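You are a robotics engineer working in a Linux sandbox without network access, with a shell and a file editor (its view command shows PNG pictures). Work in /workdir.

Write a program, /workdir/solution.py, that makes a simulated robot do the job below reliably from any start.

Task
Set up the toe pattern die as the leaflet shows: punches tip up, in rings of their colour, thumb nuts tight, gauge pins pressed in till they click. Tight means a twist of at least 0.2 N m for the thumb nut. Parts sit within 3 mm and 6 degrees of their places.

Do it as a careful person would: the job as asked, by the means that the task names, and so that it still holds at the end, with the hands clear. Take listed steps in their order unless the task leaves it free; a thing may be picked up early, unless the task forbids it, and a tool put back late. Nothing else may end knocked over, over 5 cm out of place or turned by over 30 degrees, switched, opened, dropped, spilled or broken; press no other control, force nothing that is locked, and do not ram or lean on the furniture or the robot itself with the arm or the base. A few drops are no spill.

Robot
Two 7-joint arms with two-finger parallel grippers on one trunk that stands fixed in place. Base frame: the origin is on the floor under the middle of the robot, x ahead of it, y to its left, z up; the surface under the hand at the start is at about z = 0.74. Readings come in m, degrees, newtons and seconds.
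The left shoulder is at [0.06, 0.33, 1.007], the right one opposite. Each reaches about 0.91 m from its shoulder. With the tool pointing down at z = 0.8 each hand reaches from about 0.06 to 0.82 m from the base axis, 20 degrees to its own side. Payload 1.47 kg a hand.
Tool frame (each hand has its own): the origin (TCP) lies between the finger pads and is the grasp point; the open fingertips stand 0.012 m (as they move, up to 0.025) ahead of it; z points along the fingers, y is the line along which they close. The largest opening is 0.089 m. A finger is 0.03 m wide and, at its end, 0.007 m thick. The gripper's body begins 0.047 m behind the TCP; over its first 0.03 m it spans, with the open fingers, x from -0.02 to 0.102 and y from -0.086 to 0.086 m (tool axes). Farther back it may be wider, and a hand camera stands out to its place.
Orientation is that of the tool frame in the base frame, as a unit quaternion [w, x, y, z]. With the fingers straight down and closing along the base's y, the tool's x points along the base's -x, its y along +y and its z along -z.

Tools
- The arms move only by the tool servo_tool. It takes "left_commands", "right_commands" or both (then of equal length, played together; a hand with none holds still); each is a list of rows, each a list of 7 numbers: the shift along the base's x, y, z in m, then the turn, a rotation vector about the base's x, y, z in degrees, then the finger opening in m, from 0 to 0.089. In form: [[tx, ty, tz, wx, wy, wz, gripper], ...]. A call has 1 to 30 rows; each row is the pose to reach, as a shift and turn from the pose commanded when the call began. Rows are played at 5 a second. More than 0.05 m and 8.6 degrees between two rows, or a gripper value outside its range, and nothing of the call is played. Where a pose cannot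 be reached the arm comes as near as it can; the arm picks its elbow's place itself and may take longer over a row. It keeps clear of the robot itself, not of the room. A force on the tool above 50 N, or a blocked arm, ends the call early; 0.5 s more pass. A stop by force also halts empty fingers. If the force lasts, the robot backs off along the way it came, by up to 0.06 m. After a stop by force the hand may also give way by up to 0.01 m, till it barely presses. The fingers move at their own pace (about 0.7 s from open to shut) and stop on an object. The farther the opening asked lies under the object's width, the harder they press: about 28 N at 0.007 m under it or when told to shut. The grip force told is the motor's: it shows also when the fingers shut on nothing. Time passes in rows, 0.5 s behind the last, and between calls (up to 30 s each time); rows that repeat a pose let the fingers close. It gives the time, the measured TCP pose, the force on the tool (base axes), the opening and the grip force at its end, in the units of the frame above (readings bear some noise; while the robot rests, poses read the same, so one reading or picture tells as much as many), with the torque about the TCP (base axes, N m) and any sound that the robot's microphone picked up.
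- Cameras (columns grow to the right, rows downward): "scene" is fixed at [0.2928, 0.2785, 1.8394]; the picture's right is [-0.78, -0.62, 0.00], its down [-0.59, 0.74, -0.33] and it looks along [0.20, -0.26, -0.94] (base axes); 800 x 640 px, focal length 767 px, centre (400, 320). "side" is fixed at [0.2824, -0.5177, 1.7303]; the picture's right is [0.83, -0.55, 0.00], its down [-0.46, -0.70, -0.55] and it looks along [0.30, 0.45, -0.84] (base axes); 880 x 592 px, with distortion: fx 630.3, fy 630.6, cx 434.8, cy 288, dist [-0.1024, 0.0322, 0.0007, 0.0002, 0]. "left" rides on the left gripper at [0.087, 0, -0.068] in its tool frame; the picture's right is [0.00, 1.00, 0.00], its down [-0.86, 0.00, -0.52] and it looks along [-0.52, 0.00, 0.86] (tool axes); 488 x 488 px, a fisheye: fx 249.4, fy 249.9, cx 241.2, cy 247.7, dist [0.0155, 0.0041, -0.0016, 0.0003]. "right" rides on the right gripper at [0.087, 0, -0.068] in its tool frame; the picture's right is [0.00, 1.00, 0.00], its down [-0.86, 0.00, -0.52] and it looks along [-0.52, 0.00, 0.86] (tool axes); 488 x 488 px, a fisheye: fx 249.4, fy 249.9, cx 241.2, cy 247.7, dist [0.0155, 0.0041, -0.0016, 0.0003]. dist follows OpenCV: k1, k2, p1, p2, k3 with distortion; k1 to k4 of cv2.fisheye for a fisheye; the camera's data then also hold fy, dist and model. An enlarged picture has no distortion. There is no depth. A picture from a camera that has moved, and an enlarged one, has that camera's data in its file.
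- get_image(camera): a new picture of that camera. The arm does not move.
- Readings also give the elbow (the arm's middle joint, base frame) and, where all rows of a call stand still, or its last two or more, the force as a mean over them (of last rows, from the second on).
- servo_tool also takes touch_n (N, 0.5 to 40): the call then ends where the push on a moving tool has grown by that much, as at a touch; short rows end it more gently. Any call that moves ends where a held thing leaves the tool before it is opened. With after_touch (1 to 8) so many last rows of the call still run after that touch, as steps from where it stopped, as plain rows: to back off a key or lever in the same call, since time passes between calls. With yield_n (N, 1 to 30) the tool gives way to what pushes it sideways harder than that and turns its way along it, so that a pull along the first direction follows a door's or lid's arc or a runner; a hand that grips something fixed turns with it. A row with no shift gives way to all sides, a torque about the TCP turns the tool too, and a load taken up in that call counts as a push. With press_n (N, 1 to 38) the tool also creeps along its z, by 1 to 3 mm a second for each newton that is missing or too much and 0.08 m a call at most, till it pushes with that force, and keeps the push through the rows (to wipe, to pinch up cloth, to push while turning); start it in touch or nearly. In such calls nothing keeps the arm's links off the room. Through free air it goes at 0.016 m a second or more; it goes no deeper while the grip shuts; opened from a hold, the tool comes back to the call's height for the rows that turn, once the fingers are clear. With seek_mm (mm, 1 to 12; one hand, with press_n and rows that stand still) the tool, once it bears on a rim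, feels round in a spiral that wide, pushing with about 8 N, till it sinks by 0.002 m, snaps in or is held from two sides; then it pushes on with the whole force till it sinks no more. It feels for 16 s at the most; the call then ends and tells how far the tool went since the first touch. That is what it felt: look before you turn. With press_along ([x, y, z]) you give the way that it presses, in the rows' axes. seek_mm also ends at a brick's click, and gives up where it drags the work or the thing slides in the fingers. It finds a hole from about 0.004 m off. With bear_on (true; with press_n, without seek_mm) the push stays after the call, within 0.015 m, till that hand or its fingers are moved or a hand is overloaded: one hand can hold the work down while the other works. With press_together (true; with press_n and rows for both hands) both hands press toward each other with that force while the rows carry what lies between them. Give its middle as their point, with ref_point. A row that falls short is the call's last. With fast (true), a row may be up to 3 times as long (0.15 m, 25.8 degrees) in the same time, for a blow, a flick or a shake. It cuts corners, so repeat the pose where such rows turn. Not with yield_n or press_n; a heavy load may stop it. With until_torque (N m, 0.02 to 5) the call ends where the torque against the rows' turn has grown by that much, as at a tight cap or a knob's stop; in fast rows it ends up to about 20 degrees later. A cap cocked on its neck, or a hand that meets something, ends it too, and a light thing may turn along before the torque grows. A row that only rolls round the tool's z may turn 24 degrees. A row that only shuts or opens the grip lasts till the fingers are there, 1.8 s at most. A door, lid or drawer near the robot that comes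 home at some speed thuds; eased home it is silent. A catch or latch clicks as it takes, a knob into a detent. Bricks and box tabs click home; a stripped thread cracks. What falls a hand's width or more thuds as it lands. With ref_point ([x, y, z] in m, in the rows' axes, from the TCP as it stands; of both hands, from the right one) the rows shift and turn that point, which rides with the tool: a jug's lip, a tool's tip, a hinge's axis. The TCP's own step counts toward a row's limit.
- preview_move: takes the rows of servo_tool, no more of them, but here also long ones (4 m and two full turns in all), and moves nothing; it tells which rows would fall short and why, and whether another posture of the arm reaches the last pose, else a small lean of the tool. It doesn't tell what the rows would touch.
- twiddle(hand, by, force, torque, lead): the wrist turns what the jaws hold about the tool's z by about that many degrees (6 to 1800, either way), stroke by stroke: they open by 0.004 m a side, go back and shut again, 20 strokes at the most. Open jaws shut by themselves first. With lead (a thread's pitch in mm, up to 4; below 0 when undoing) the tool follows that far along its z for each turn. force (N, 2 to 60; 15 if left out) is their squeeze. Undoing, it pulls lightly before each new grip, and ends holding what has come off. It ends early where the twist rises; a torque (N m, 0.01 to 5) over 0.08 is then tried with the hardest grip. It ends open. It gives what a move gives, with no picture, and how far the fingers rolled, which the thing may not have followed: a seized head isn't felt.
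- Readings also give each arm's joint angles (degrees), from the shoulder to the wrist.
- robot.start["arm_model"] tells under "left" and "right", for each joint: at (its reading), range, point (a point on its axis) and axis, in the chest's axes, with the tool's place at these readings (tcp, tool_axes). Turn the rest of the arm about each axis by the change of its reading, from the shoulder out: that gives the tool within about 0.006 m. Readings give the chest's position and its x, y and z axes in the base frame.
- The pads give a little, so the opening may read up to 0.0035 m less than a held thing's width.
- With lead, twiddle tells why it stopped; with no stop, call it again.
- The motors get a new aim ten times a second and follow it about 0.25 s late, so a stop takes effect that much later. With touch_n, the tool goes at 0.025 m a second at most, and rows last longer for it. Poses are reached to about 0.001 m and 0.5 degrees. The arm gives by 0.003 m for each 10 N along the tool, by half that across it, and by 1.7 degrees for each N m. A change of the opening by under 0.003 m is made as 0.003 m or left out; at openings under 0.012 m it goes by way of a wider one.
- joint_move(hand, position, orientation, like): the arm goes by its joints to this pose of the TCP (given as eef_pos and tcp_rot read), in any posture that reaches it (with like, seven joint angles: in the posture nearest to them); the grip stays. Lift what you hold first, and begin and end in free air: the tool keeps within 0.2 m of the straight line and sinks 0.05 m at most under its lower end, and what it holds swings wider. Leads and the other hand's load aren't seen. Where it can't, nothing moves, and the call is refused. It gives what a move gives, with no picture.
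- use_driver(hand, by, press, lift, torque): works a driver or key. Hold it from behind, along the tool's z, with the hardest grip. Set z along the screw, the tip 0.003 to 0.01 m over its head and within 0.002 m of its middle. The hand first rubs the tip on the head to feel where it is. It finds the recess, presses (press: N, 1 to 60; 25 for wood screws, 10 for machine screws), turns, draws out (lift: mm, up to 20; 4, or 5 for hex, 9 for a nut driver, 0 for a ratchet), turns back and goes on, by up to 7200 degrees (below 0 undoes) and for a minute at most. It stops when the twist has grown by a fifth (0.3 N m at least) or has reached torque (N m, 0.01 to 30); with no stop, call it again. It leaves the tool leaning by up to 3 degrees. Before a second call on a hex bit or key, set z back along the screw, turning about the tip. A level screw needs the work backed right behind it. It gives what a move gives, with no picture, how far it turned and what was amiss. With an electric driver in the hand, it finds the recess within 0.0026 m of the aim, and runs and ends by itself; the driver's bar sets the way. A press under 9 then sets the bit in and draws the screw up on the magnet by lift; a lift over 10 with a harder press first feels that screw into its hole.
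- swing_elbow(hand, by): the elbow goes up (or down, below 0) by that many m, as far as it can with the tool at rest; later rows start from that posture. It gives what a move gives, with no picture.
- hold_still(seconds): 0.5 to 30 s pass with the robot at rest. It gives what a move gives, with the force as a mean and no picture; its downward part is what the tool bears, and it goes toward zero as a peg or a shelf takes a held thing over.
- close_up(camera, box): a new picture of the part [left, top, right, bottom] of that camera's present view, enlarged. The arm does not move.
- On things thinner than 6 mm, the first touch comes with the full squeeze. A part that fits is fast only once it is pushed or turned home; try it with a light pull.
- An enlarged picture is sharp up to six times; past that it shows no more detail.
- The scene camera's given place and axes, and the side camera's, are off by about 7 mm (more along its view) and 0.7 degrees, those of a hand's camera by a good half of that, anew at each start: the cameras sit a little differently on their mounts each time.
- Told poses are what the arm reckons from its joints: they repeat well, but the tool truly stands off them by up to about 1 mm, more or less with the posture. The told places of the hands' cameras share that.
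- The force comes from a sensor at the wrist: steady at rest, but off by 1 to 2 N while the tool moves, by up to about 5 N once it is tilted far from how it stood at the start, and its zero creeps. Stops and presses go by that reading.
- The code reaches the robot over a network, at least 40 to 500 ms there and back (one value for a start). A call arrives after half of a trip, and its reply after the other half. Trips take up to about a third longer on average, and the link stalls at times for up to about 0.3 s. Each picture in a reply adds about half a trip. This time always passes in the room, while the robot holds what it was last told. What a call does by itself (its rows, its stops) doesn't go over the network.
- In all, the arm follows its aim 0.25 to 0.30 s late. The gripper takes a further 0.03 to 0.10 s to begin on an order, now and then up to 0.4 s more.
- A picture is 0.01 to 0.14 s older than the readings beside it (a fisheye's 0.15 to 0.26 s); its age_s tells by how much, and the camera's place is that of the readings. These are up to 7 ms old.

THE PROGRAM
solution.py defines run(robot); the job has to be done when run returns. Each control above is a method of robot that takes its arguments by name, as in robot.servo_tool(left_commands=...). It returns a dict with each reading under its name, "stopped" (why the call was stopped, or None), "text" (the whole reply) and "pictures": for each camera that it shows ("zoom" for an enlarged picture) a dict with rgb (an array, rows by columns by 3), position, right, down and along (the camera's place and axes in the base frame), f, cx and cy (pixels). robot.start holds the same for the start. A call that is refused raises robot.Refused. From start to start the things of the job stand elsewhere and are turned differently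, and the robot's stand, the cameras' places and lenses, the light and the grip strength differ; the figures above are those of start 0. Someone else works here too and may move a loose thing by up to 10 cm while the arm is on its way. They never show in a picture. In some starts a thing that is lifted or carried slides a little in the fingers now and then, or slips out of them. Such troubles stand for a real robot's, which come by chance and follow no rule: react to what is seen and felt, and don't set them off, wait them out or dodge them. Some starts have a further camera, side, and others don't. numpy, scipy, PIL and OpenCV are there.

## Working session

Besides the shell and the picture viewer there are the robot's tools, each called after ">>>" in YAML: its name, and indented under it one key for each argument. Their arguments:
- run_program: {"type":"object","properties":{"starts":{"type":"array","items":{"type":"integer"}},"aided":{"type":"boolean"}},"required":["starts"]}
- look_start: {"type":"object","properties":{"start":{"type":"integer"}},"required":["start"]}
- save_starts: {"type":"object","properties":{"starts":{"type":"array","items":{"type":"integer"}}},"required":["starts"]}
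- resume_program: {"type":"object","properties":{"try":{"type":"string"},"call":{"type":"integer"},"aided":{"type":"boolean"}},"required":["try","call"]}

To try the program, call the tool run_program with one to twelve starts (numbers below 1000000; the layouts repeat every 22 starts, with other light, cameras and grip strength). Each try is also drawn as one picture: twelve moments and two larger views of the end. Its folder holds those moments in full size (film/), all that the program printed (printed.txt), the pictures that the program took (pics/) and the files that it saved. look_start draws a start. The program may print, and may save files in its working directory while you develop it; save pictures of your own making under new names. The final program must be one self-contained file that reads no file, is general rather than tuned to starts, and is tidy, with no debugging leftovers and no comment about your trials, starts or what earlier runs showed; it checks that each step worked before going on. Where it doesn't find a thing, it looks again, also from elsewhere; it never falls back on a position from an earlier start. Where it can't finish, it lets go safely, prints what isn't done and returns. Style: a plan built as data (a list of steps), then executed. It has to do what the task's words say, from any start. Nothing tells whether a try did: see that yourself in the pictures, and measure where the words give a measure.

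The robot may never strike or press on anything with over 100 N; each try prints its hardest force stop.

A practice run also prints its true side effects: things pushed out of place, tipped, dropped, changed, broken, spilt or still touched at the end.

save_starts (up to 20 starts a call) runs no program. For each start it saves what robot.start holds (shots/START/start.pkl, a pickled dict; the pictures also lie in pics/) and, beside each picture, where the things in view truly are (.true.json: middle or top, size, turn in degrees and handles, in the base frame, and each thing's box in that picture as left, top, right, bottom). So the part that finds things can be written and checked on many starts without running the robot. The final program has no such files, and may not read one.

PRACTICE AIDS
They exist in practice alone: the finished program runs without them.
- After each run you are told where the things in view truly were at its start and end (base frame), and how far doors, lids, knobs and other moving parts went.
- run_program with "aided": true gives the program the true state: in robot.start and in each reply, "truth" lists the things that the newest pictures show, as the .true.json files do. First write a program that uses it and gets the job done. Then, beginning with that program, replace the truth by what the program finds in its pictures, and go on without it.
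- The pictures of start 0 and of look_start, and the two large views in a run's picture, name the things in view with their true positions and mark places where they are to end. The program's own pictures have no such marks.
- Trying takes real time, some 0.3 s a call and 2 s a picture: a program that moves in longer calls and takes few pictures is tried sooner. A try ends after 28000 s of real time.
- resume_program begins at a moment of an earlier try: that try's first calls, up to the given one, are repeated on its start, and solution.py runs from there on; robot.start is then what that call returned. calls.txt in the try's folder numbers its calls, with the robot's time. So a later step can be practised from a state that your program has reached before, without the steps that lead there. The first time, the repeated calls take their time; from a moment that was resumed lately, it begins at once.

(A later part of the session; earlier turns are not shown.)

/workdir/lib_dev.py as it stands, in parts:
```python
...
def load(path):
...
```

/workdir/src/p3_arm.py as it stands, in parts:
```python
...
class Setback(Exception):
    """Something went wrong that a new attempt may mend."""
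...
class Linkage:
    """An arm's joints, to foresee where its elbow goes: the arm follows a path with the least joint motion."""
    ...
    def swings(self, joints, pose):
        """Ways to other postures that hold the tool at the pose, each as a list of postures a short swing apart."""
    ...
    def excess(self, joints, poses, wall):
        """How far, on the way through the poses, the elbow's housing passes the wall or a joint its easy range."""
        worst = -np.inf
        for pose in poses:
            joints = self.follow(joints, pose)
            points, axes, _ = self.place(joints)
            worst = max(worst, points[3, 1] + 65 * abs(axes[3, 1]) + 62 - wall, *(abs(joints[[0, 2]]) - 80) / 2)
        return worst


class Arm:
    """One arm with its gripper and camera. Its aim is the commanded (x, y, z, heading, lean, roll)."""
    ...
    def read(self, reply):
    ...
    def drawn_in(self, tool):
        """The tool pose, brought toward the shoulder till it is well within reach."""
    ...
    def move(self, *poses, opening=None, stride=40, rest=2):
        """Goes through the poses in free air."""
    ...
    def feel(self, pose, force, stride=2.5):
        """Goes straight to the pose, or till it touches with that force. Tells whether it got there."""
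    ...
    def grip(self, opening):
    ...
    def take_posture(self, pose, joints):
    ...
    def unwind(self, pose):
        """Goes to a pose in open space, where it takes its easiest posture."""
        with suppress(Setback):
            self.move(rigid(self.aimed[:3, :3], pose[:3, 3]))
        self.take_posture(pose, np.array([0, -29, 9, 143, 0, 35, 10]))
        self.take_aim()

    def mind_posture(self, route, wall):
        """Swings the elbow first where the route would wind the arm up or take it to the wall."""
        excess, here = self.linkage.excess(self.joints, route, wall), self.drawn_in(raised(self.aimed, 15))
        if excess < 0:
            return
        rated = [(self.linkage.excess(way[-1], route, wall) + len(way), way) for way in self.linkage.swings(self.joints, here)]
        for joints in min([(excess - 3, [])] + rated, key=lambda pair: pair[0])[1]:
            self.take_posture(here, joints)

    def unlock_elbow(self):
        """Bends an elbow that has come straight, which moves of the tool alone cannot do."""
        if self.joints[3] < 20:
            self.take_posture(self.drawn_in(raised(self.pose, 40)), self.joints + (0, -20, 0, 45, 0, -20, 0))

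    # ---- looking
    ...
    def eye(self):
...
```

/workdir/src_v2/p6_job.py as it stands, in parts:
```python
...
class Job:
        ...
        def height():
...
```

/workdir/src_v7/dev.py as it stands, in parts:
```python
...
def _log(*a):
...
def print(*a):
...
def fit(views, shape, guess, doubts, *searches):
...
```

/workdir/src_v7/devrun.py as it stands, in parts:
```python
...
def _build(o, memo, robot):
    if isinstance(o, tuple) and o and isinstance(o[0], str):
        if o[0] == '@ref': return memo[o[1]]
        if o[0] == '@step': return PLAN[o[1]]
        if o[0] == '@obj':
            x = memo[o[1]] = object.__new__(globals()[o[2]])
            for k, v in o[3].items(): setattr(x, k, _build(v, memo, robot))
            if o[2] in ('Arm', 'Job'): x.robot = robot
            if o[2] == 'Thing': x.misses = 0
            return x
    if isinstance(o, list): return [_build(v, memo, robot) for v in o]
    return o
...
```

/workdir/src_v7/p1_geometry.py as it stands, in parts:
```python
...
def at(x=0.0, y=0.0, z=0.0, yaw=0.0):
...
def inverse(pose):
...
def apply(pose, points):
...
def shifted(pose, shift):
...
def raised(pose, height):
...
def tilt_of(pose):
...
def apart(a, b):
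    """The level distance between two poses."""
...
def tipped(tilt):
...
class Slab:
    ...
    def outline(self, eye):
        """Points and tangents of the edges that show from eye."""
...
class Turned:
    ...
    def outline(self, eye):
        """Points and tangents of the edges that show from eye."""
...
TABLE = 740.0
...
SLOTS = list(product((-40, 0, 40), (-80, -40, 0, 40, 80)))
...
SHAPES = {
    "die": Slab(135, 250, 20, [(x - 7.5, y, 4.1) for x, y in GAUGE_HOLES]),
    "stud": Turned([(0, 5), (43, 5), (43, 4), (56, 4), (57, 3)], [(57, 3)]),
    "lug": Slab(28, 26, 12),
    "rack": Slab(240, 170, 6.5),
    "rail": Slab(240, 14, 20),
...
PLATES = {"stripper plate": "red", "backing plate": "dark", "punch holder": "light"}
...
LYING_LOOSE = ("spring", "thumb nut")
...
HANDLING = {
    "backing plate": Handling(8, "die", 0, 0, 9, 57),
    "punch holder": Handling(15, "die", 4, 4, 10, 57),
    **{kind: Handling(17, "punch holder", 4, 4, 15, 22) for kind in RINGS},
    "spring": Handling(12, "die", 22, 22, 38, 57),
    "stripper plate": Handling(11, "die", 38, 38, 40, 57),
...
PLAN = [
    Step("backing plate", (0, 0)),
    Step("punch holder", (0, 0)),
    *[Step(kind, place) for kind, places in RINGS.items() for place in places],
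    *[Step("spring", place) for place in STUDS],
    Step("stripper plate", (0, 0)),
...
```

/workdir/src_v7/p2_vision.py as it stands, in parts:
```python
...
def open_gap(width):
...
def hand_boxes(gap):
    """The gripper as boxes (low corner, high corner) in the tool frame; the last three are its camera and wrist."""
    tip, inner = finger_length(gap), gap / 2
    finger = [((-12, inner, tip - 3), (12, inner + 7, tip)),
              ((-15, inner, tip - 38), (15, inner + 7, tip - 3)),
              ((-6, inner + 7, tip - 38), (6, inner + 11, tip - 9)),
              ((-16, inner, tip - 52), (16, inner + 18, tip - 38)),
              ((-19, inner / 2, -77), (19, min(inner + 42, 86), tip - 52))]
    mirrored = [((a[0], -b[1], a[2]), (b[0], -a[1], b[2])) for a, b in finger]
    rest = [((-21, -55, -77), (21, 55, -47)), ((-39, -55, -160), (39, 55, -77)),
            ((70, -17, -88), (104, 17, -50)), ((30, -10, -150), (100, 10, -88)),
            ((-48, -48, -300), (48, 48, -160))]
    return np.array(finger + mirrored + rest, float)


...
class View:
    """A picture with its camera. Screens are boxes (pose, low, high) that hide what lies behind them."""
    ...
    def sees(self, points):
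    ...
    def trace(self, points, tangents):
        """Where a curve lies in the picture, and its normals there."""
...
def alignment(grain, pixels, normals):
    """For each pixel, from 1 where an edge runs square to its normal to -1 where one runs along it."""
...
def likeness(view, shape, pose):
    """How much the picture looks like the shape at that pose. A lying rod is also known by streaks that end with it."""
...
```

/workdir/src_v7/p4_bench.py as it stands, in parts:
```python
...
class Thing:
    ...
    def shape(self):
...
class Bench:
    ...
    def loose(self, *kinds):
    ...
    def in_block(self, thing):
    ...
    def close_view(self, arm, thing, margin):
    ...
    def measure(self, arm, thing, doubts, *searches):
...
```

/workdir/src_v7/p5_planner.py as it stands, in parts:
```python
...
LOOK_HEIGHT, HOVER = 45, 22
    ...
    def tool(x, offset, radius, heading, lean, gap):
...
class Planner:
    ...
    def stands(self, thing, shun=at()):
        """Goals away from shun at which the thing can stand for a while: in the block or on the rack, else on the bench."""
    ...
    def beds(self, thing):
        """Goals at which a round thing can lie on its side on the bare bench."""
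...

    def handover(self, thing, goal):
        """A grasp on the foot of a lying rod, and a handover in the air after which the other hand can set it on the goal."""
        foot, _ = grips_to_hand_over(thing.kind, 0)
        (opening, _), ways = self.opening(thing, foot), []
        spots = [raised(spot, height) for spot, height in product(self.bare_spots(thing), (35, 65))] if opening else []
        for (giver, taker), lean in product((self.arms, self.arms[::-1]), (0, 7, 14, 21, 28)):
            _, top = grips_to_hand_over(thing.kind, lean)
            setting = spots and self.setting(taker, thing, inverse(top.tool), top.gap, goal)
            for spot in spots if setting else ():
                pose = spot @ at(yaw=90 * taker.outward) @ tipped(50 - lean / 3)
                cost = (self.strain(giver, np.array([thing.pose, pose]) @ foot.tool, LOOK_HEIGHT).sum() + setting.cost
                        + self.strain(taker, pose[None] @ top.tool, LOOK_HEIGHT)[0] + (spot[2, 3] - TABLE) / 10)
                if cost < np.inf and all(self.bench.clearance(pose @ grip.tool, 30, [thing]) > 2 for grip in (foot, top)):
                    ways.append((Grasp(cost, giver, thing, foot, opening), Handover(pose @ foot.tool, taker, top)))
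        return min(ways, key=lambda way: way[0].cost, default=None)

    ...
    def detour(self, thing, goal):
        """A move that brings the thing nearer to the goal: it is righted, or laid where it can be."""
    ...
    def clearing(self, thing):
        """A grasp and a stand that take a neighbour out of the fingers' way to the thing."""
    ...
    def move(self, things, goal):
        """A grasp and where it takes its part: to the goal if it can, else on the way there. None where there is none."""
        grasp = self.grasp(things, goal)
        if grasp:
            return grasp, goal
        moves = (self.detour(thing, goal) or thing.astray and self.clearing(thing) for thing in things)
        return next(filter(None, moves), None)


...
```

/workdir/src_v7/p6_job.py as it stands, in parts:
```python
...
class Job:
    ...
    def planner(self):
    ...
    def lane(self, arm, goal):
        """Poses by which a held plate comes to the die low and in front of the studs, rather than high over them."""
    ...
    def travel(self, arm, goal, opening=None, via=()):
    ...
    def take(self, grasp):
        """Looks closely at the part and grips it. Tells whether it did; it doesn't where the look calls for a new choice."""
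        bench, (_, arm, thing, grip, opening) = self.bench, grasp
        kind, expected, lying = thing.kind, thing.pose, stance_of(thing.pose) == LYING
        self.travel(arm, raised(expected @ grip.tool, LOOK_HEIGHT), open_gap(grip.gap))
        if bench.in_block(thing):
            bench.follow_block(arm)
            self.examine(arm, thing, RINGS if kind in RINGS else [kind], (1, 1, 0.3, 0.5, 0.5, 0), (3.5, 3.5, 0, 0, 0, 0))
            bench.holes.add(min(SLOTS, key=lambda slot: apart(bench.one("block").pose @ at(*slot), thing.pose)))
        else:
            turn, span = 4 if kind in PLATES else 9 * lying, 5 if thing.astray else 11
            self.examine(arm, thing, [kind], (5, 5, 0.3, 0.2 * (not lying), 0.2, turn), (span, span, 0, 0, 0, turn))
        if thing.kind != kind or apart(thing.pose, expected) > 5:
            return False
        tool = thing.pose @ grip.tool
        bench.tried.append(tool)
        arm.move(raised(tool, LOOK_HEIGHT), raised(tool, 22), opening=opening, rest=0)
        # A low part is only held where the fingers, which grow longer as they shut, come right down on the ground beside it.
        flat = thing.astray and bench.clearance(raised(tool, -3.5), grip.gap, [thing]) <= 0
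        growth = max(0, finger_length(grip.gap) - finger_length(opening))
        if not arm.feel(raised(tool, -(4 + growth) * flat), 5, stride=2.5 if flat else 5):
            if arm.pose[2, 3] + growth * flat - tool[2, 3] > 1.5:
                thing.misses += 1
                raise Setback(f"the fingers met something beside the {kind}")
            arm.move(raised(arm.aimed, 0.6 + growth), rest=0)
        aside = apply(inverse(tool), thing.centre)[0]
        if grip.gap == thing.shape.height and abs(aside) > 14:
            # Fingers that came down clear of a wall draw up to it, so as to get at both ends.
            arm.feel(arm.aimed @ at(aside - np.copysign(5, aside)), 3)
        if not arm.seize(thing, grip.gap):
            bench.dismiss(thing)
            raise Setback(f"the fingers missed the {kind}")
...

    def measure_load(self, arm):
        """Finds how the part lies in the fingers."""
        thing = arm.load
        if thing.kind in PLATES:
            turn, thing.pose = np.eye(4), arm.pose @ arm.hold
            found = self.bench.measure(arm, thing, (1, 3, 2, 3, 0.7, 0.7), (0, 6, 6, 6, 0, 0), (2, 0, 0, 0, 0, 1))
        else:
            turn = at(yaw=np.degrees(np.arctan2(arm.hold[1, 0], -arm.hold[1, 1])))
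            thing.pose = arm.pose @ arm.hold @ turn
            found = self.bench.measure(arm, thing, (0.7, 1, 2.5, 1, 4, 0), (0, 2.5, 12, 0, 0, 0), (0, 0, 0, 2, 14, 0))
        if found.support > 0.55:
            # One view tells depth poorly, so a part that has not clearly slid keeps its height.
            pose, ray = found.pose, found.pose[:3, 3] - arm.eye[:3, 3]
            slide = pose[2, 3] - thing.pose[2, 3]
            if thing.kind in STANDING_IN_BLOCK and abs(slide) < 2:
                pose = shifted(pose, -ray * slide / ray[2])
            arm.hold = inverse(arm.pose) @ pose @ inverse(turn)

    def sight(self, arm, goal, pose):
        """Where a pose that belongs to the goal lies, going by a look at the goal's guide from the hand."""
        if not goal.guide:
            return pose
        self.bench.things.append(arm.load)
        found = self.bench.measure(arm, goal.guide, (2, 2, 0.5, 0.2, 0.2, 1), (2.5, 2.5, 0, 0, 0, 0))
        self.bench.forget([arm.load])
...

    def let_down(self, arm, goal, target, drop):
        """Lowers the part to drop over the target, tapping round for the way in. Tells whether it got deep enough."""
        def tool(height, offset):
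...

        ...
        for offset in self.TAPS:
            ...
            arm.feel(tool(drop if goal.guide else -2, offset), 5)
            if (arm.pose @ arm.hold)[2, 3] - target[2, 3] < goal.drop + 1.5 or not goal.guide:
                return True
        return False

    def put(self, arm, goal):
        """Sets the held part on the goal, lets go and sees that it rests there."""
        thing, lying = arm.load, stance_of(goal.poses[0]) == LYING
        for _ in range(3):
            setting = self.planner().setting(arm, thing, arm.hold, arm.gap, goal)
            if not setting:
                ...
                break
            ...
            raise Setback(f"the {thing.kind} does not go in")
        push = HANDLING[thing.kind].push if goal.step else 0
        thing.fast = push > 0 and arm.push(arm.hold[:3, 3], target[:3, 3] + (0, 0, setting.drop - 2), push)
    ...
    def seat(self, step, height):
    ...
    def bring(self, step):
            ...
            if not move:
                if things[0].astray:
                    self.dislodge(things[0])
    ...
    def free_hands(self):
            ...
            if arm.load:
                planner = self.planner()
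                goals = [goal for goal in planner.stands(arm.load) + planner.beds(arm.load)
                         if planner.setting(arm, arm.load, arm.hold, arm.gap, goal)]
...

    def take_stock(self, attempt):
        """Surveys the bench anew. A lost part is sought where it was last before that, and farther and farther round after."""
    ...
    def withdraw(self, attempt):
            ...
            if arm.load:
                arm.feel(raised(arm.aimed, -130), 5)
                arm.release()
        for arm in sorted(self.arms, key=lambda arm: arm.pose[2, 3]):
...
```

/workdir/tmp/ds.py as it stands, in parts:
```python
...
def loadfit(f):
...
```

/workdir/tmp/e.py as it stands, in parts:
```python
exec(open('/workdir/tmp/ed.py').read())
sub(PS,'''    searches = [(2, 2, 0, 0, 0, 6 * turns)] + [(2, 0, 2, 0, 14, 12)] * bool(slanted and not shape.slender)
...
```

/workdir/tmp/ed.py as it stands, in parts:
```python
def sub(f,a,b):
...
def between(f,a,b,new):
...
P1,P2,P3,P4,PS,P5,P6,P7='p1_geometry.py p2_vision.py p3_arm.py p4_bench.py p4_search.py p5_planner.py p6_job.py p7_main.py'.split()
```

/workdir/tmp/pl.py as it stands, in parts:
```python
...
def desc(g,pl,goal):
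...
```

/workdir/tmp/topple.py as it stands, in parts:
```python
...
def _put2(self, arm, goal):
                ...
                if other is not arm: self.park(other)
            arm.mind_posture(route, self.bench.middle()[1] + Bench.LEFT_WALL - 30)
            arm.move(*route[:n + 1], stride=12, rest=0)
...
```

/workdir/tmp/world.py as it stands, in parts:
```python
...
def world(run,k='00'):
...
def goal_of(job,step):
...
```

```bash
cd /workdir; cat > tmp/q.py <<'E'
exec(open('tmp/ds.py').read())
import re,os
np.set_printoptions(suppress=True)
rows=[]
for run in sorted(glob.glob('runs/03[56]_start*')):
    for f in sorted(glob.glob(run+'/f*punch.pkl')):
        d=pickle.load(open(f,'rb'))
        if d['searches'][0]!=(0,2.5,12,0,0,0): continue
        v,d=loadfit(f); tool=d['screens'][0][0]; shape=SHAPES[d['kind']]
        v=View(dict(v.picture,position=apply(tool,(86.5,0,-67.6))/1000),d['corr'],d['screens'])
        g=d['guess']; hold=inverse(tool)@g
        if abs(hold[1,3])>0.5:
            hold[1,3]=0; g=tool@hold
        res=[]
        for th in (0,-12,12,-24,24,-36,36):
            o=fit([v],shape,g@at(z=28)@tipped(th)@at(z=-28),(0.7,0.5,2.5,0.4,4,0),(0,1,9,0,0,0),(0,0,0,0,8,0))
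            res.append((o.support,th,o))
        b=max(res,key=lambda r:r[0]); o=res[0][2]
        dd=lambda P: np.round(np.r_[(inverse(g)@P)[:3,3],Rotation.from_matrix((inverse(g)@P)[:3,:3]).as_rotvec(degrees=True)[:2]],1)
        rows.append(np.r_[dd(o.pose),o.support,d['out'][1]])
        if o.support<0.72 or b[1]: print(f[5:26],d['kind'][:3],'old %.2f new %.2f'%(d['out'][1],o.support),dd(o.pose),'| best %.2f'%b[0],b[1],dd(b[2].pose))
rows=np.array(rows); print(len(rows),np.median(rows,0),rows.std(0))
E
export OMP_NUM_THREADS=1; python3 tmp/q.py
```

```text
035_start2045/f0156_1 lar old 0.66 new 0.61 [-0.7  0.3  0.2 -0.1  0.4] | best 0.61 0 [-0.7  0.3  0.2 -0.1  0.4]
035_start2045/f0181_1 med old 0.81 new 0.70 [-1.4 -0.2 -0.2 -0.6  1. ] | best 0.71 -12 [ 0.5 -0.1 -1.  -0.3 -3.4]
035_start2045/f0240_1 med old 0.75 new 0.73 [-0.5  0.4 -1.5  0.1 -0.5] | best 0.74 -12 [-1.4  0.5 -2.9  0.1 -1.6]
035_start2045/f0434_1 sma old 0.61 new 0.64 [-1.9  0.3  0.7 -0.1  2.4] | best 0.64 0 [-1.9  0.3  0.7 -0.1  2.4]
035_start2046/f0148_0 lar old 0.61 new 0.68 [ 0.6  0.3 -1.7  0.1 -0.9] | best 0.68 0 [ 0.6  0.3 -1.7  0.1 -0.9]
035_start2046/f0500_2 sma old 0.64 new 0.68 [ 0.2  0.3 -1.9 -0.3  0. ] | best 0.68 0 [ 0.2  0.3 -1.9 -0.3  0. ]
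035_start2046/f0518_2 sma old 0.57 new 0.70 [ 0.1 -0.  -0.9 -0.5  0.1] | best 0.70 0 [ 0.1 -0.  -0.9 -0.5  0.1]
035_start2046/f0576_2 sma old 0.65 new 0.63 [-1.2 -0.2  3.2 -0.2  0.6] | best 0.67 12 [-0.1 -0.2  5.  -0.2  2.6]
035_start2047/f0227_1 med old 0.61 new 0.60 [-0.4 -0.3 -0.5 -0.4  0.3] | best 0.60 0 [-0.4 -0.3 -0.5 -0.4  0.3]
035_start2047/f0380_1 med old 0.58 new 0.59 [ 0.6 -0.1 -3.9  0.2 -0.5] | best 0.59 0 [ 0.6 -0.1 -3.9  0.2 -0.5]
035_start2047/f0534_2 sma old 0.64 new 0.67 [-0.2 -0.1 -2.4  0.4  0. ] | best 0.73 12 [ 0.8 -0.  -0.8  0.3  1.9]
035_start2065/f0237_1 sma old 0.64 new 0.67 [-0.3 -0.2 -1.4 -1.   0. ] | best 0.70 12 [ 0.8 -0.1  0.3 -1.   2.1]
035_start2065/f0311_1 sma old 0.67 new 0.68 [-0.8 -0.3 -1.6 -1.1  0.8] | best 0.68 0 [-0.8 -0.3 -1.6 -1.1  0.8]
035_start2065/f0610_2 sma old 0.74 new 0.73 [ 1.4 -0.4 -3.7 -0.1 -1.7] | best 0.74 12 [-0.4 -0.3 -2.2  0.   3.5]
035_start2065/f0658_2 sma old 0.65 new 0.67 [-0.7  0.3 -0.8 -0.4  0.3] | best 0.67 0 [-0.7  0.3 -0.8 -0.4  0.3]
035_start2065/f0678_2 sma old 0.63 new 0.66 [-0.9  0.1 -0.8 -0.8  0.7] | best 0.66 0 [-0.9  0.1 -0.8 -0.8  0.7]
036_start2048/f0105_0 lar old 0.64 new 0.72 [-0.5  0.1  0.2  0.3  0.4] | best 0.72 0 [-0.5  0.1  0.2  0.3  0.4]
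036_start2048/f0200_1 sma old 0.67 new 0.64 [-0.4  0.2 -0.9 -0.2  0. ] | best 0.67 12 [ 0.7  0.2  0.8 -0.2  2.1]
036_start2048/f0219_1 sma old 0.73 new 0.65 [-0.8  0.3 -0.8  0.7  1. ] | best 0.65 -12 [  4.8   0.1  -1.8   0.4 -10.4]
036_start2048/f0237_1 sma old 0.84 new 0.55 [-0.9  0.2 -0.4  0.1  1. ] | best 0.61 -12 [ 2.   0.1 -2.1  0.4 -6.4]
036_start2049/f0133_1 med old 0.79 new 0.69 [-0.3  0.8 -0.9  0.3 -0.2] | best 0.69 0 [-0.3  0.8 -0.9  0.3 -0.2]
036_start2049/f0207_1 sma old 0.63 new 0.55 [-0.4  0.7 -1.1  0.1  0.4] | best 0.68 -36 [ 16.7  -1.   11.8  -0.2 -38.1]
036_start2049/f0232_1 sma old 0.68 new 0.67 [-0.8 -0.1 -0.2 -0.3  0.6] | best 0.71 12 [ 0.4 -0.   1.6 -0.2  2.5]
036_start2049/f0290_1 sma old 0.79 new 0.62 [-1.  -0.7 -0.5 -0.7  1.3] | best 0.62 0 [-1.  -0.7 -0.5 -0.7  1.3]
036_start2049/f0308_1 sma old 0.64 new 0.64 [-0.8 -0.4  0.  -0.4  0.7] | best 0.64 0 [-0.8 -0.4  0.  -0.4  0.7]
036_start2050/f0100_0 lar old 0.62 new 0.65 [-0.3  0.4 -0.4 -0.2  0.3] | best 0.65 0 [-0.3  0.4 -0.4 -0.2  0.3]
036_start2050/f0136_1 med old 0.44 new 0.45 [-0.2  0.8 -2.1 -0.4  0.3] | best 0.62 12 [-9.3  0.4  0.6 -1.1 16.6]
036_start2050/f0154_1 med old 0.40 new 0.36 [-4.7  1.  -6.2 -0.1  7.1] | best 0.46 12 [-11.4   0.9  -2.7  -0.3  20.3]
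036_start2050/f0234_1 med old 0.64 new 0.71 [-0.1  0.5 -2.4  0.3 -0.1] | best 0.71 0 [-0.1  0.5 -2.4  0.3 -0.1]
036_start2050/f0256_1 med old 0.67 new 0.66 [ 0.8  0.7 -0.4  0.1 -1.5] | best 0.66 0 [ 0.8  0.7 -0.4  0.1 -1.5]
036_start2050/f0352_1 sma old 0.57 new 0.66 [-1.1 -0.2 -0.6 -1.   1.2] | best 0.66 0 [-1.1 -0.2 -0.6 -1.   1.2]
036_start2051/f0097_0 lar old 0.70 new 0.69 [ 0.3 -0.1 -2.1 -0.  -0.4] | best 0.69 0 [ 0.3 -0.1 -2.1 -0.  -0.4]
036_start2051/f0135_1 med old 0.71 new 0.71 [ 0.2  0.3 -2.   0.7 -0.2] | best 0.71 0 [ 0.2  0.3 -2.   0.7 -0.2]
036_start2051/f0173_1 med old 0.81 new 0.80 [ 0.4  0.1 -1.8  0.2 -0.3] | best 0.80 12 [ 1.2  0.1 -0.7  0.2  0.5]
036_start2051/f0228_1 sma old 0.50 new 0.68 [-0.  -0.1 -1.4  0.9 -0.2] | best 0.68 0 [-0.  -0.1 -1.4  0.9 -0.2]
036_start2051/f0246_1 sma old 0.43 new 0.48 [-0.4 -0.6 -1.4  0.6  0.3] | best 0.58 -12 [  7.1  -1.1  -1.7   0.  -13.2]
036_start2051/f0266_1 sma old 0.65 new 0.52 [-0.5 -0.3 -0.8  0.6  0.6] | best 0.52 0 [-0.5 -0.3 -0.8  0.6  0.6]
036_start2051/f0311_1 sma old 0.68 new 0.73 [ 0.1 -0.1 -1.7  0.2 -0.4] | best 0.80 12 [ 1.3 -0.   0.   0.2  0.7]
036_start2051/f0329_2 sma old 0.72 new 0.68 [ 0.3  0.4 -2.   0.5 -0.7] | best 0.68 0 [ 0.3  0.4 -2.   0.5 -0.7]
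036_start2051/f0347_2 sma old 0.67 new 0.67 [-0.1  0.3 -1.9  0.1  0.4] | best 0.68 -12 [  6.7  -0.4  -2.6  -0.3 -12.5]
036_start2051/f0385_2 sma old 0.74 new 0.75 [ 0.3  0.2 -2.   0.5 -0.6] | best 0.76 -12 [-0.9  0.2 -3.9  0.6 -1.8]
036_start2052/f0105_0 lar old 0.57 new 0.63 [ 0.2  0.4 -1.9  0.7 -0.2] | best 0.63 0 [ 0.2  0.4 -1.9  0.7 -0.2]
036_start2052/f0217_1 sma old 0.62 new 0.71 [-0.3  0.5 -0.7  0.4  0. ] | best 0.71 0 [-0.3  0.5 -0.7  0.4  0. ]
036_start2052/f0237_1 sma old 0.64 new 0.61 [-0.6  0.6 -1.5  0.7  0.8] | best 0.64 12 [0.9 0.5 0.5 0.7 2.3]
036_start2052/f0293_1 sma old 0.64 new 0.64 [-0.1  0.3 -2.   0.4 -0.2] | best 0.65 -12 [  5.3   0.3  -3.3   0.3 -11. ]
036_start2053/f0101_0 lar old 0.66 new 0.71 [ 0.2  0.6 -0.6  1.   0.2] | best 0.71 0 [ 0.2  0.6 -0.6  1.   0.2]
036_start2053/f0193_1 sma old 0.71 new 0.68 [-0.   0.4 -1.6  0.9 -0.3] | best 0.68 0 [-0.   0.4 -1.6  0.9 -0.3]
036_start2053/f0211_1 sma old 0.61 new 0.65 [ 1.4 -0.2 -1.2  0.5 -2.1] | best 0.65 -36 [ 17.6  -1.    9.5  -0.3 -38.4]
036_start2053/f0233_1 sma old 0.66 new 0.69 [-0.5  0.5 -1.3  1.1  0.9] | best 0.69 0 [-0.5  0.5 -1.3  1.1  0.9]
036_start2053/f0251_1 sma old 0.60 new 0.65 [-0.2  0.3 -1.4  0.9 -0.1] | best 0.65 0 [-0.2  0.3 -1.4  0.9 -0.1]
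107 [-0.5         0.1        -1.2         0.1         0.          0.73076923
  0.71317829] [0.81665881 0.34061799 1.02318481 0.55589489 0.95581299 0.08917495
 0.08936199]
```

```bash
cd /workdir; cat > tmp/q.py <<'E'
exec(open('tmp/ds.py').read())
import re,os
np.set_printoptions(suppress=True)
rows=[]
def ends(v,shape,P):
    pts,tan=shape.outline(apply(inverse(P),v.pose[:3,3])); out=[]
    for sel in (pts[:,2]<1,pts[:,2]>shape.height-0.5):
        p,t=pts[sel],tan[sel]
        s=v.sees(apply(P,p))
        if s.sum()<3: out.append(0); continue
        px,n=v.trace(apply(P,p[s]),t[s]@P[:3,:3].T); out.append(alignment(v.grain,px,n).mean())
    return out
for run in sorted(glob.glob('runs/03[56]_start*')):
    for f in sorted(glob.glob(run+'/f*punch.pkl')):
        d=pickle.load(open(f,'rb'))
        if d['searches'][0]!=(0,2.5,12,0,0,0): continue
        v,d=loadfit(f); tool=d['screens'][0][0]; shape=SHAPES[d['kind']]
        v=View(dict(v.picture,position=apply(tool,(86.5,0,-67.6))/1000),d['corr'],d['screens'])
        g=d['guess']; hold=inverse(tool)@g
        if abs(hold[1,3])>0.5:
            hold[1,3]=0; g=tool@hold
        res=[]
        for th in (0,-12,12,-24,24,-36,36):
            o=fit([v],shape,g@at(z=28)@tipped(th)@at(z=-28),(0.7,0.5,2.5,0.4,4,0),(0,1,9,0,0,0),(0,0,0,0,8,0))
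            res.append((likeness(v,shape,o.pose),th,o,ends(v,shape,o.pose)))
        b=max(res,key=lambda r:r[0]); e=max(res,key=lambda r:min(r[3])-abs(r[1])/300); o=res[0][2]
        dd=lambda P: np.round(np.r_[(inverse(g)@P)[:3,3],Rotation.from_matrix((inverse(g)@P)[:3,:3]).as_rotvec(degrees=True)[:2]],1)[[0,2,4]]
        ray=o.pose[:3,3]-v.pose[:3,3]; sl=o.pose[2,3]-g[2,3]; P=shifted(o.pose,-ray*sl/ray[2])
        rows.append(np.r_[(inverse(g)@P)[:2,3],res[0][0],min(res[0][3])])
        if abs(dd(b[2].pose)[2])>5 or abs(dd(e[2].pose)[2])>5 or o.support<0.55: print(f[5:26],d['kind'][:3],'%.2f %.2f'%(o.support,res[0][0]),np.round(res[0][3],2),dd(o.pose),'| like %.2f'%b[0],dd(b[2].pose),'| ends',np.round(e[3],2),dd(e[2].pose))
rows=np.array(rows); print(len(rows),np.percentile(rows,[2,10,50,90,98],axis=0).round(2))
E
export OMP_NUM_THREADS=1; python3 tmp/q.py
```

```text
035_start2045/f0434_1 sma 0.64 0.28 [0.55 0.19] [-1.9  0.7  2.4] | like 0.28 [ 17.3   3.1 -36.9] | ends [0.6  0.41] [ 17.3   3.1 -36.9]
036_start2048/f0237_1 sma 0.55 0.45 [0.7  0.42] [-0.9 -0.4  1. ] | like 0.45 [-0.9 -0.4  1. ] | ends [0.7  0.42] [-0.9 -0.4  1. ]
036_start2049/f0207_1 sma 0.55 0.45 [0.72 0.42] [-0.4 -1.1  0.4] | like 0.45 [-0.4 -1.1  0.4] | ends [0.72 0.42] [-0.4 -1.1  0.4]
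036_start2050/f0136_1 med 0.45 0.63 [0.74 0.6 ] [-0.2 -2.1  0.3] | like 0.63 [-0.2 -2.1  0.3] | ends [0.74 0.6 ] [-0.2 -2.1  0.3]
036_start2050/f0154_1 med 0.36 0.14 [0.   0.49] [-4.7 -6.2  7.1] | like 0.41 [-16.1   5.2  34.9] | ends [0.76 0.49] [-16.1   5.2  34.9]
036_start2051/f0246_1 sma 0.48 0.26 [0.41 0.5 ] [-0.4 -1.4  0.3] | like 0.26 [-0.4 -1.4  0.3] | ends [0.41 0.5 ] [-0.4 -1.4  0.3]
036_start2051/f0266_1 sma 0.52 0.35 [0.55 0.38] [-0.5 -0.8  0.6] | like 0.35 [-0.5 -0.8  0.6] | ends [0.55 0.38] [-0.5 -0.8  0.6]
036_start2052/f0237_1 sma 0.61 0.42 [0.86 0.34] [-0.6 -1.5  0.8] | like 0.42 [-0.6 -1.5  0.8] | ends [0.68 0.5 ] [ 18.9   1.8 -39.6]
107 [[-1.54 -0.57  0.29  0.28]
 [-0.69 -0.38  0.45  0.42]
 [ 0.48  0.11  0.7   0.73]
 [ 1.7   0.46  0.8   0.83]
 [ 3.38  0.78  0.84  0.85]]
```

```bash
cd /workdir; python3 - <<'E'
exec(open('/workdir/tmp/ed.py').read())
sub(P2,"((-6, inner + 7, tip - 38), (6, inner + 11, tip - 9)),","((-6, inner + 7, tip - 38), (6, inner + 12, tip - 7.5)),")
sub(P3,'''        """How far, on the way through the poses, the elbow's housing passes the wall or a joint its easy range."""''',
'''        """How far, on the way through the poses, the elbow nears the wall, the wrist the bench or a joint its stop."""''')
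sub(P3,'''            worst = max(worst, points[3, 1] + 65 * abs(axes[3, 1]) + 62 - wall, *(abs(joints[[0, 2]]) - 80) / 2)''',
'''            worst = max(worst, points[3, 1] + 65 * abs(axes[3, 1]) + 62 - wall, TABLE + 100 - points[4, 2],
                        *(abs(joints[[0, 2]]) - 80) / 2)''')
between(P3,'''    def mind_posture(''','''    def unlock_elbow''','''    def mind_posture(self, route, wall):
        """Swings the elbow first where the route would wind the arm up, or take it to the wall or the bench."""
        linkage, here = self.linkage, self.drawn_in(raised(self.aimed, 15))
        excess = linkage.excess(self.joints, route, wall)
        if excess < 0:
            return
        rated = [(linkage.excess(way[-1], route, wall) + len(way), way) for way in linkage.swings(self.joints, here)]
        least, way = min([(excess - 3, [])] + rated, key=lambda pair: pair[0])
        if least - len(way) > max(28, linkage.excess(self.joints, [here], wall) + 5):
            raise Setback(f"the {self.side} arm has no clear way there")
        for joints in way:
            self.take_posture(here, joints)

''')
sub(P6,"arm.mind_posture(route, self","arm.mind_posture([*route, goal], self")
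sub(P6,'''        self.travel(arm, raised(expected @ grip.tool, LOOK_HEIGHT), open_gap(grip.gap))
''','''        bench.tried.append(expected @ grip.tool)
        self.travel(arm, raised(expected @ grip.tool, LOOK_HEIGHT), open_gap(grip.gap))
''')
sub(P6,'''        bench.tried.append(tool)
        arm.move(raised(tool, LOOK''','''        arm.move(raised(tool, LOOK''')
sub(P6,'''                thing.misses += 1
''','''                thing.misses, thing.astray = thing.misses + 1, not bench.in_block(thing)
''')
sub(P6,"                if things[0].astray:","                if things[0].astray or step.kind in LYING_LOOSE:")
sub(P5,"self.detour(thing, goal) or thing.astray and self.clearing(thing) for","self.detour(thing, goal) or self.clearing(thing) for")
sub(P5,'''    def handover(self, thing, goal):''','''    def resting_place(self, arm):
        """The first of the stands and beds on which the arm can set its load about as easily as on any."""
        goals = self.stands(arm.load) + self.beds(arm.load)
        settings = [self.setting(arm, arm.load, arm.hold, arm.gap, goal) for goal in goals]
        costs = np.array([setting.cost if setting else np.inf for setting in settings])
        if not any(settings):
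            raise Setback(f"there is no place to put the {arm.load.kind} down")
        return goals[np.argmax(costs < costs.min() + 8)]

    def handover(self, thing, goal):''')
between(P6,'''                planner = self.planner()
                goals = [goal''','''    def take_stock''','''                self.put(arm, self.planner().resting_place(arm))

''')
sub(P6,'''                arm.feel(raised(arm.aimed, -130), 5)
''','''                with suppress(Setback):
                    arm.feel(raised(arm.aimed, -130), 5)
''')
between(P6,'''    def measure_load(self''','''    def sight(self''','''    def measure_load(self, arm, bumped):
        """Finds how the part lies in the fingers. A rod that was bumped may have swung far round between them."""
        thing, turn = arm.load, np.eye(4)
        if thing.kind in PLATES:
            thing.pose = arm.pose @ arm.hold
            found = self.bench.measure(arm, thing, (1, 3, 2, 3, 0.7, 0.7), (0, 6, 6, 6, 0, 0), (2, 0, 0, 0, 0, 1))
        else:
            turn = at(yaw=np.degrees(np.arctan2(arm.hold[1, 0], -arm.hold[1, 1])))
            thing.pose = arm.pose @ arm.hold @ turn
            view, pads = self.bench.close_view(arm, thing, 18), at(z=thing.shape.height - 12)
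            fits = {swing: fit([view], thing.shape, thing.pose @ pads @ tipped(swing) @ inverse(pads),
                               (0.7, 0.5, 2.5, 0.4, 4, 0), (0, 1.2, 10, 0, 0, 0), (0, 0, 0, 0, 12, 0))
                    for swing in (range(-36, 37, 12) if bumped and thing.shape.slender else [0])}
            found = fits[max(fits, key=lambda swing: fits[swing].support - abs(swing) / 200
                             + likeness(view, thing.shape, fits[swing].pose))]
        if found.support > (0.4 if bumped else 0.55):
            # One view tells depth poorly, so a rod that has not clearly slid keeps its height.
            pose, ray = found.pose, found.pose[:3, 3] - arm.eye[:3, 3]
            slide = pose[2, 3] - thing.pose[2, 3]
            if thing.shape.slender and abs(slide) < 2:
                pose = shifted(pose, -ray * slide / ray[2])
            arm.hold = inverse(arm.pose) @ pose @ inverse(turn)

''')
sub(P6,'''            if (arm.pose @ arm.hold)[2, 3] - target[2, 3] < goal.drop + 1.5 or not goal.guide:
                return True
''','''            height = (arm.pose @ arm.hold)[2, 3] - target[2, 3]
            if height < goal.drop + 1.5 or not goal.guide:
                return True
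            if arm.load.shape.slender and height < goal.mouth - 2.5:
                break
''')
between(P6,'''        for _ in range(3):
            setting = self.planner()''','''        push = HANDLING''','''        for attempt in range(4):
            setting = self.planner().setting(arm, thing, arm.hold, arm.gap, goal)
            if not setting:
                raise Setback(f"the hand has no room to set the {thing.kind} down")
            self.bench.tried.append(setting.pose @ inverse(arm.hold))
            over = raised(setting.pose, goal.mouth + HOVER) @ inverse(arm.hold)
            self.travel(arm, over, via=self.lane(arm, over) if goal.step else ())
            if not lying:
                self.measure_load(arm, bumped=attempt > 0)
                if tilt_of(over @ arm.hold) > 8:
                    continue
            target = self.sight(arm, goal, setting.pose)
            if self.let_down(arm, goal, target, setting.drop):
                break
        else:
            raise Setback(f"the {thing.kind} does not go in")
''')
s=open('/workdir/src/devrun.py').read()
s=s.replace("            if o[2] == 'Thing': x.misses = 0\n","            if o[2] == 'Thing': x.misses = 0\n            if o[2] == 'Arm' and not hasattr(x, 'offsets'): x.offsets = []\n")
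s+='''
_excess = Linkage.excess
_mind = Arm.mind_posture
def _mind2(self, route, wall):
    e = self.linkage.excess(self.joints, route, wall)
    if e > 0: _log(f'  -- excess {e:.0f}')
    return _mind(self, route, wall)
Arm.mind_posture = _mind2
'''
open('/workdir/src/devrun.py','w').write(s)
E
sed -n 1,200p tmp/far.py; cat tmp/topple.py
```

```text
exec(open('tmp/pl.py').read().split('def one')[0])
RUNS=[r.split('/')[1] for r in sorted(glob.glob('runs/0[23]*/state18.pkl'))][-14:]
def one(seed):
    rng=np.random.default_rng(seed); run=RUNS[seed%len(RUNS)]; k=int(sys.argv[1]); step=PLAN[k]
    job=world(run,f'{k:02d}'); b=job.bench; sh=SHAPES[step.kind]; b.forget(b.loose(step.kind)[:1]); die=b.one('die').pose[:3,3]
    while True:
        tilt=85 if step.kind=='gauge pin' else 90 if step.kind!='thumb nut' else rng.choice([56,90,180])
        p=at(die[0]+rng.uniform(-250,160),die[1]+rng.uniform(-520,480),0,rng.uniform(0,360))@tipped(tilt)@at(z=-sh.height/2)
        pts=apply(p,surface_points(step.kind)); p=raised(p,740-pts[:,2].min()); pts=apply(p,surface_points(step.kind))
        if b.room(pts,np.zeros(len(pts)),[],1)>0.01: break
    b.things.append(Thing(step.kind,p,1,True)); c=b.things[-1].centre; t0=time.time()
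    r=plan(job,step); far=min(np.linalg.norm(c[:2]-a.shoulder[:2]) for a in job.arms)
    return far,np.round(c[:2]-die[:2]),round(die[0]),tilt,r,time.time()-t0,b.room(pts,np.zeros(len(pts)),b.loose(step.kind),30)
if __name__=='__main__':
    with Pool(2) as p: X=p.map(one,range(int(sys.argv[2])),chunksize=4)
    X.sort(key=lambda x:x[0])
    print('bad',sum(x[4][-1] in('NONE','LOOP') for x in X),'of',len(X),'far',sum(x[0]>715 for x in X),'time max',max(x[5] for x in X))
    for x in X:
        if x[4][-1] in('NONE','LOOP'): print(round(x[0]),x[1],x[2],x[3],' '.join(x[4]),'room',round(x[6]))
_rng = np.random.default_rng()
_dropped = set()
_put = Job.put
def _put2(self, arm, goal):
    k = PLAN.index(self.steps_left()[0]); thing = arm.load
    first = k not in _dropped; _dropped.add(k)
    if first and goal.step and _rng.random() < PDROP.get(thing.kind, PDROP.get('*', 0.4)):
        if thing.kind in PLATES:
            setting = self.planner().setting(arm, thing, arm.hold, arm.gap, goal)
            over = raised(setting.pose, goal.mouth + HOVER) @ inverse(arm.hold)
            route = self.skimming(arm, [arm.aimed, *arm.route([*self.lane(arm, over), over], 9.6)])
            n = int(_rng.uniform(0.15, 1) * len(route))
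            _log('ROUTE', [np.round(r[:3, 3]).astype(int).tolist() for r in route[::2]])
            for other in self.arms:
                if other is not arm: self.park(other)
            arm.mind_posture(route, self.bench.middle()[1] + Bench.LEFT_WALL - 30)
            arm.move(*route[:n + 1], stride=12, rest=0)
        else:
            foot = (arm.pose @ arm.hold)[:3, 3]; f = _rng.uniform(0.0, 1)
            p = foot * (1 - f) + goal.poses[0][:3, 3] * f + np.r_[_rng.uniform(-12, 12, 2), 0]
            amount = _rng.uniform(11, 16) if thing.shape.slender else _rng.uniform(20, 34)
            tilt = motion((0, 0, 0, *(amount * np.array([np.cos(a := _rng.uniform(0, 6.3)), np.sin(a)])), 0))
            T = at(*p[:2], 800) @ tilt @ rigid((arm.pose @ arm.hold)[:3, :3], (0, 0, 0)) @ inverse(arm.hold)
            T = self.skimming(arm, [T, T])[0]
            if not (self.planner().strain(arm, T[None], 0)[0] < np.inf and self.bench.clearance(T, 40) > 0):
                return _put(self, arm, goal)
            self.travel(arm, T)
        arm.load = None; arm.grip(min(89, arm.gap + 9)); arm.grip(arm.opening); thing.pose = arm.pose @ arm.hold
        raise Setback(f"FORCED drop of the {thing.kind} at {np.round(thing.pose[:3, 3]).tolist()}")
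    return _put(self, arm, goal)
Job.put = _put2
```

```bash
cd /workdir; cat tmp/pl.py; ls -d runs/0*/state00.pkl | sed 's/.*start//; s/\/.*//' | awk '{print $1%22}' | sort -n | uniq -c | tr '\n' ' '
```

```text
exec(open('tmp/world.py').read().split("if __name__")[0])
exec(open('tmp/v2.py').read().split('def box_edges')[0].replace("exec(open('tmp/ds.py').read())",open('tmp/ds.py').read().split("p[1-9]*.py'))))")[1]))
def desc(g,pl,goal):
    th=g.thing; a=attitude_of(th.pose@g.grip.tool)
    s=f"{th.kind[:2]}{g.arm.side[0].upper()}{a[1]:.0f}"+(f"E{(g.grip.tool[1,3]):.0f}" if g.grip.gap>th.shape.width and th.kind not in PLATES else '')+('n' if g.opening<open_gap(g.grip.gap) else '')
    return s+('' if pl is goal else f'[hand {attitude_of(pl.offer)[1]:.0f} z{pl.offer[2,3]-740:.0f}]' if isinstance(pl,Handover) else '[bed]' if stance_of(pl.poses[0]) else '[hole]' if pl.guide else '[stand]')
def plan(job,step):
    b=job.bench; out=[]; goal=goal_of(job,step)
    for _ in range(7):
        things=b.loose(step.kind)
        mv=job.planner().move([t for t in things if t.astray] or things,goal)
        if not mv: return out+['NONE']
        g,pl=mv; th=g.thing; out.append(desc(g,pl,goal))
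        if b.in_block(th): b.holes.add(min(SLOTS, key=lambda slot: apart(b.one("block").pose @ at(*slot), th.pose)))
        if pl is goal or isinstance(pl,Handover): return out
        th.pose,th.step,th.astray,th.doubt=pl.poses[0],pl.step,not pl.guide,0
    return out+['LOOP']
def one(f):
    d=loadds(f); fix_bench(d); b=d['bench']; T=L[f]; t0=time.time()
    job=world('026_start2003'); job.bench=b
    for t in b.things:
        t.step=PLAN[0] if t.kind in ('backing plate','punch holder') else None
        if t.kind in RINGS and not b.in_block(t) and not b.lies_on(t,'punch holder'): t.kind='large punch' if d['kind']!='large punch' else 'small punch'
    ax=T[:3,2]; T=at(*apply(T,(0,0,20)),np.degrees(np.arctan2(ax[1],ax[0])))@tipped(tilt_of(T))@at(z=-20)
    b.things.append(Thing(d['kind'],T,1,True))
    step=[s for s in PLAN if s.kind==d['kind']][0]
    return f"{d['tag']} t{tilt_of(T):3.0f} "+' '.join(plan(job,step))+f' {time.time()-t0:.0f}s'
if __name__=='__main__':
    with Pool(2) as p: X=p.map(one,FILES)
    X.sort(key=lambda r:r[10:14])
    for a,b in zip(X[::2],X[1::2]+['']): print(a.ljust(66),b)
      8 0       6 1       4 2       6 3       3 4       6 5       5 6       4 7       5 8       2 9       3 10       4 11       2 12       4 13       1 14       4 15       3 16       4 17       3 18       3 19       2 20       5 21 
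```

```bash
cd /workdir; cat tmp/world.py | head -30; cat > tmp/plan_all.py <<'E'
exec(open('tmp/pl.py').read().split('def one')[0])
RUNS={}
for r in sorted(glob.glob('runs/0[23]*/state00.pkl')): RUNS[int(r.split('start')[1].split('/')[0])%22]=r.split('/')[1]
def one(k):
    job=world(RUNS[k],'00'); b=job.bench; out=[]; t0=time.time()
    for step in PLAN:
        goal=goal_of(job,step); r='NONE'
        for _ in range(4):
            things=b.loose(step.kind); mv=job.planner().move([t for t in things if t.astray] or things,goal) if things else None
            if not mv: out.append('NONE:'+step.kind+str(len(things))); break
            g,pl=mv; th=g.thing; st=job.planner().setting(g.arm,th,inverse(g.grip.tool),g.grip.gap,pl)
            out.append(desc(g,pl,goal)+(f'/{st.drop:.0f}' if st and st.drop else '')+(f'({g.cost:.0f})' if g.cost>22 else ''))
            if b.in_block(th): b.holes.add(min(SLOTS, key=lambda slot: apart(b.one("block").pose @ at(*slot), th.pose)))
            th.pose,th.step,th.astray,th.doubt=pl.poses[0],pl.step,not pl.guide,0
            if pl is goal: th.pose=job.seat(step,HANDLING[step.kind].seat); break
    return f'{k} '+' '.join(out)+f' {time.time()-t0:.0f}s'
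if __name__=='__main__':
    with Pool(2) as p: print('\n'.join(p.map(one,sorted(RUNS))))
E
export OMP_NUM_THREADS=1; python3 tmp/plan_all.py
```

```text
import sys,pickle,json,glob,time; sys.path.insert(0,'.')
exec(''.join(open(f).read() for f in sorted(glob.glob('src/p[1-9]*.py'))))
import time as _time, pickle as _pickle
_s=open('src/devrun.py').read(); exec(_s[:_s.index('def _save')])
EXTRA={5:[('punch holder',at(661,337,760,21)),('thumb nut',at(514.6,-281,740))],17:[('thumb nut',at(741,-496,740))]}
def world(run,k='00'):
    n,st=pickle.load(open(glob.glob(f'runs/{run}/state{k}.pkl')[0],'rb')); job=_build(st,{},None)
    if run.startswith('017'): job.bench.things+=[Thing(a,b,1.5) for a,b in EXTRA.get(int(run.split('start')[1]),[])]
    b=job.bench; b.tried=[]; b.mirages=[]
    for t in b.things: t.astray=getattr(t,'astray',False); t.fast=getattr(t,"fast",False); t.misses=0
    return job
def goal_of(job,step):
    h=HANDLING[step.kind]
    return Goal(turned_round(step.kind, job.seat(step, h.rest)), h.drop - h.rest, h.mouth - h.rest, job.bench.one(h.guide), step)
def plan(job,step):
    b=job.bench; out=[]; goal=goal_of(job,step)
    for _ in range(7):
        things=b.loose(step.kind)
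        try: g,pl=job.planner().move([t for t in things if t.astray] or things,goal)
        except Setback:
            return out+['NONE'],None
        st=job.planner().setting(g.arm,g.thing,inverse(g.grip.tool),g.grip.gap,pl); th=g.thing
        a=attitude_of(th.pose@g.grip.tool)[1]; c=attitude_of(st.pose@g.grip.tool)[1]
        out.append(f"{th.kind[:2]}{g.arm.side[0].upper()}{a:.0f}>{c:.0f}/{st.drop:.0f}"+('E' if g.grip.gap!=th.shape.width else '')+('n' if g.opening<open_gap(g.grip.gap) else '')+(f"({g.cost:.0f})" if g.cost>20 else '')+('' if pl is goal else '[bed]' if stance_of(pl.poses[0]) else '[hole]' if pl.guide else '[stand]'))
        if b.in_block(th): b.holes.add(min(SLOTS, key=lambda slot: apart(b.one("block").pose @ at(*slot), th.pose)))
        th.pose,th.step,th.astray,th.doubt=pl.poses[0],pl.step,not pl.guide,0
        if pl is goal: return out,th
    return out+['LOOP'],None
if __name__=='__main__':
    for run in sys.argv[1:]:
0 baL-0/6 puL-0 laR-0 meR-0 meR-0 meR-0 meR-0 smR-0 smR-0 smR-0 smR-0 smR-0 smR-0 spR-0 spL11 stL-0 thR-0 thR-0 gaR4 gaR-0 4s
1 baL11/9 puL-0[stand](40) puL11/3 laR-0 meR-0 meR-0 meR-0 meR-0 smR-0 smR-0 smR-0 smR-0 smR-0 smR-0 spR2 spR-0 stL11 thR2 thL19 gaR7 gaR-0 4s
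2 baL-0/6 puL-0 laR-0 meL-0 meR-0 meR4 meR-0 smL-0 smR-0 smR7/8 smR-0 smR-0 smR-0 spL-0 spL-0 stL-0 thR11 thR-0 gaL-0 gaR4 4s
3 baL-0/6 puL-0[stand](53) puL-0 laR4 meL-0 meR-0 meR7 meR-0 smL-0 smR-0 smR11/6 smR4 smR4 smR-0 spR15 spR-0 stL-0 thR15 thR15 gaL2 gaR11 4s
4 baL-0/6 puL-0 laR-0 meR-0 meR-0 meR-0 meR-0 smR-0 smR-0 smR-0 smR-0 smR-0 smR-0 spR-0 spR-0 stL-0 thR-0 thR2 gaR-0 gaR-0 4s
5 baL-0/6 puL-0 laR-0 meR2 meR-0 meR2 meR-0 smR7 smR-0 smR4/8 smR-0 smR-0 smR-0 spR7 spR35(25) stL-0 thR7 thR15 gaR15 gaR4 4s
6 baL4/9 puL4 laR-0 meR-0 meR-0 meR-0 meR-0 smR-0 smR-0 smR-0 smR-0 smR-0 smR-0 spR-0 spR-0 stL4 thR-0 thR-0 gaR-0 gaR-0 4s
7 baL23/9 puL23/3 laR-0 meR-0 meR-0 meR-0 meR-0 smR-0 smR-0 smR-0 smR-0 smR-0 smR-0 spR4 spR4 stL23 thR-0 thR2 gaR4 gaR-0 4s
8 baL-0/6 puL-0 laR-0 meR-0 meR-0 meR-0 meR-0 smR-0 smR-0 smR-0 smR-0 smR-0 smR-0 spR4 spR4 stL-0 thR-0 thR-0 gaR-0 gaR-0 4s
9 baL-0/6 puL-0 laR-0 meR-0 meR-0 meR-0 meR-0 smR-0 smR-0 smR-0 smR-0 smR-0 smR-0 spR-0 spR-0 stL-0 thR-0 thR2 gaR4 gaR-0 4s
10 baL-0/6 puL-0 laR4 meR7 meR-0 meR7 meR-0 smR19 smR-0 smR11/6 smR4 smR4 smR-0 spR15 spL15 stL-0 thR15 thR15 gaR19 gaR11 4s
11 baL11/9 puL11/3 laR15 meR19 meR7 meR19 meR7 smR27/8(23) smR7/11 smR19/3 smR15/11 smR15/6 smR7/11 spL-0 spR4 stL11 thR43[stand](28) thL-0 thR51[stand](31) thR4 gaR31 gaR19 4s
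12 baL11/9 puL11/3 laR-0 meR0 meR-0 meR-0 meR0 smR-0 smR-0 smR0 smR-0 smR-0 smR-0 spR2 spR15 stL11 thL0 thR11 gaR7 gaR-0 4s
13 baL-0/6 puL19/3(25) laR-0 meR4 meR-0 meL-0 meR-0 smL-0 smR-0 smR7/8 smR-0 smR-0 smR-0 spL-0 spR-0 stL-0 thL4 thR-0 gaL-0 gaR4 4s
14 baL-0/6 puL-0 laR-0 meR-0 meR-0 meR-0 meR-0 smR2 smR-0 smR-0 smR-0 smR-0 smR-0 spL-0 spR-0 stL-0 thL-0 thR-0 gaR11 gaR-0 4s
15 baL-0/6 puL-0 laR-0 meR2 meR-0 meR2 meR-0 smR7 smR-0 smR4/8 smR-0 smR-0 smR-0 spR11 spR51[stand](33) spR-0 stL-0 thR7 thR11 gaR15 gaR4 4s
16 baL23/9(23) puL23/3 laR-0 meR-0 meR-0 meR-0 meR-0 smR-0 smR-0 smR-0 smR-0 smR-0 smR-0 spR4 spR11 stL19 thR-0 thR-31n(40) gaR4 gaR-0 5s
17 baL23/9(23) puL23/3 laR7 meR15 meR2 meR11 meR4 smR19/8 smR-0 smR15/6 smR11 smR7 smR2/8 spR19 spL31 stL23 thL7 thR2 gaR23 gaR15 4s
18 baL-0/6 puL-0 laR4 meR7 meR-0 meR7 meR-0 smR19 smR-0 smR11/6 smR4 smR4 smR-0 spL-0 spR-0 stL-0 thR15 thR7 gaR19 gaR11 4s
19 baL11/9 puL11/3 laR-0 meR-0 meR-0 meR-0 meR-0 smR-0 smR-0 smR-0 smR-0 smR-0 smR-0 spL-0 spR19 stL11 thL-0 thR-0 gaR7 gaR-0 4s
20 baL-0/6 puL-0 laR-0 meR-0 meR-0 meR-0 meR-0 smR-0 smR-0 smR-0 smR-0 smR-0 smR-0 spL-0 spR11 stL-0 thR-0 thR11 gaR4 gaR-0 5s
21 baL-0/6 puL-0[stand](45) puL-0 laR-0 meR-0 meR-0 meR-0 meR-0 smR-0 smR-0 smR-0 smR-0 smR-0 smR-0 spR-0 spR31(24) stL-0 thR-0 thR-0 gaR4 gaR-0 4s
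```

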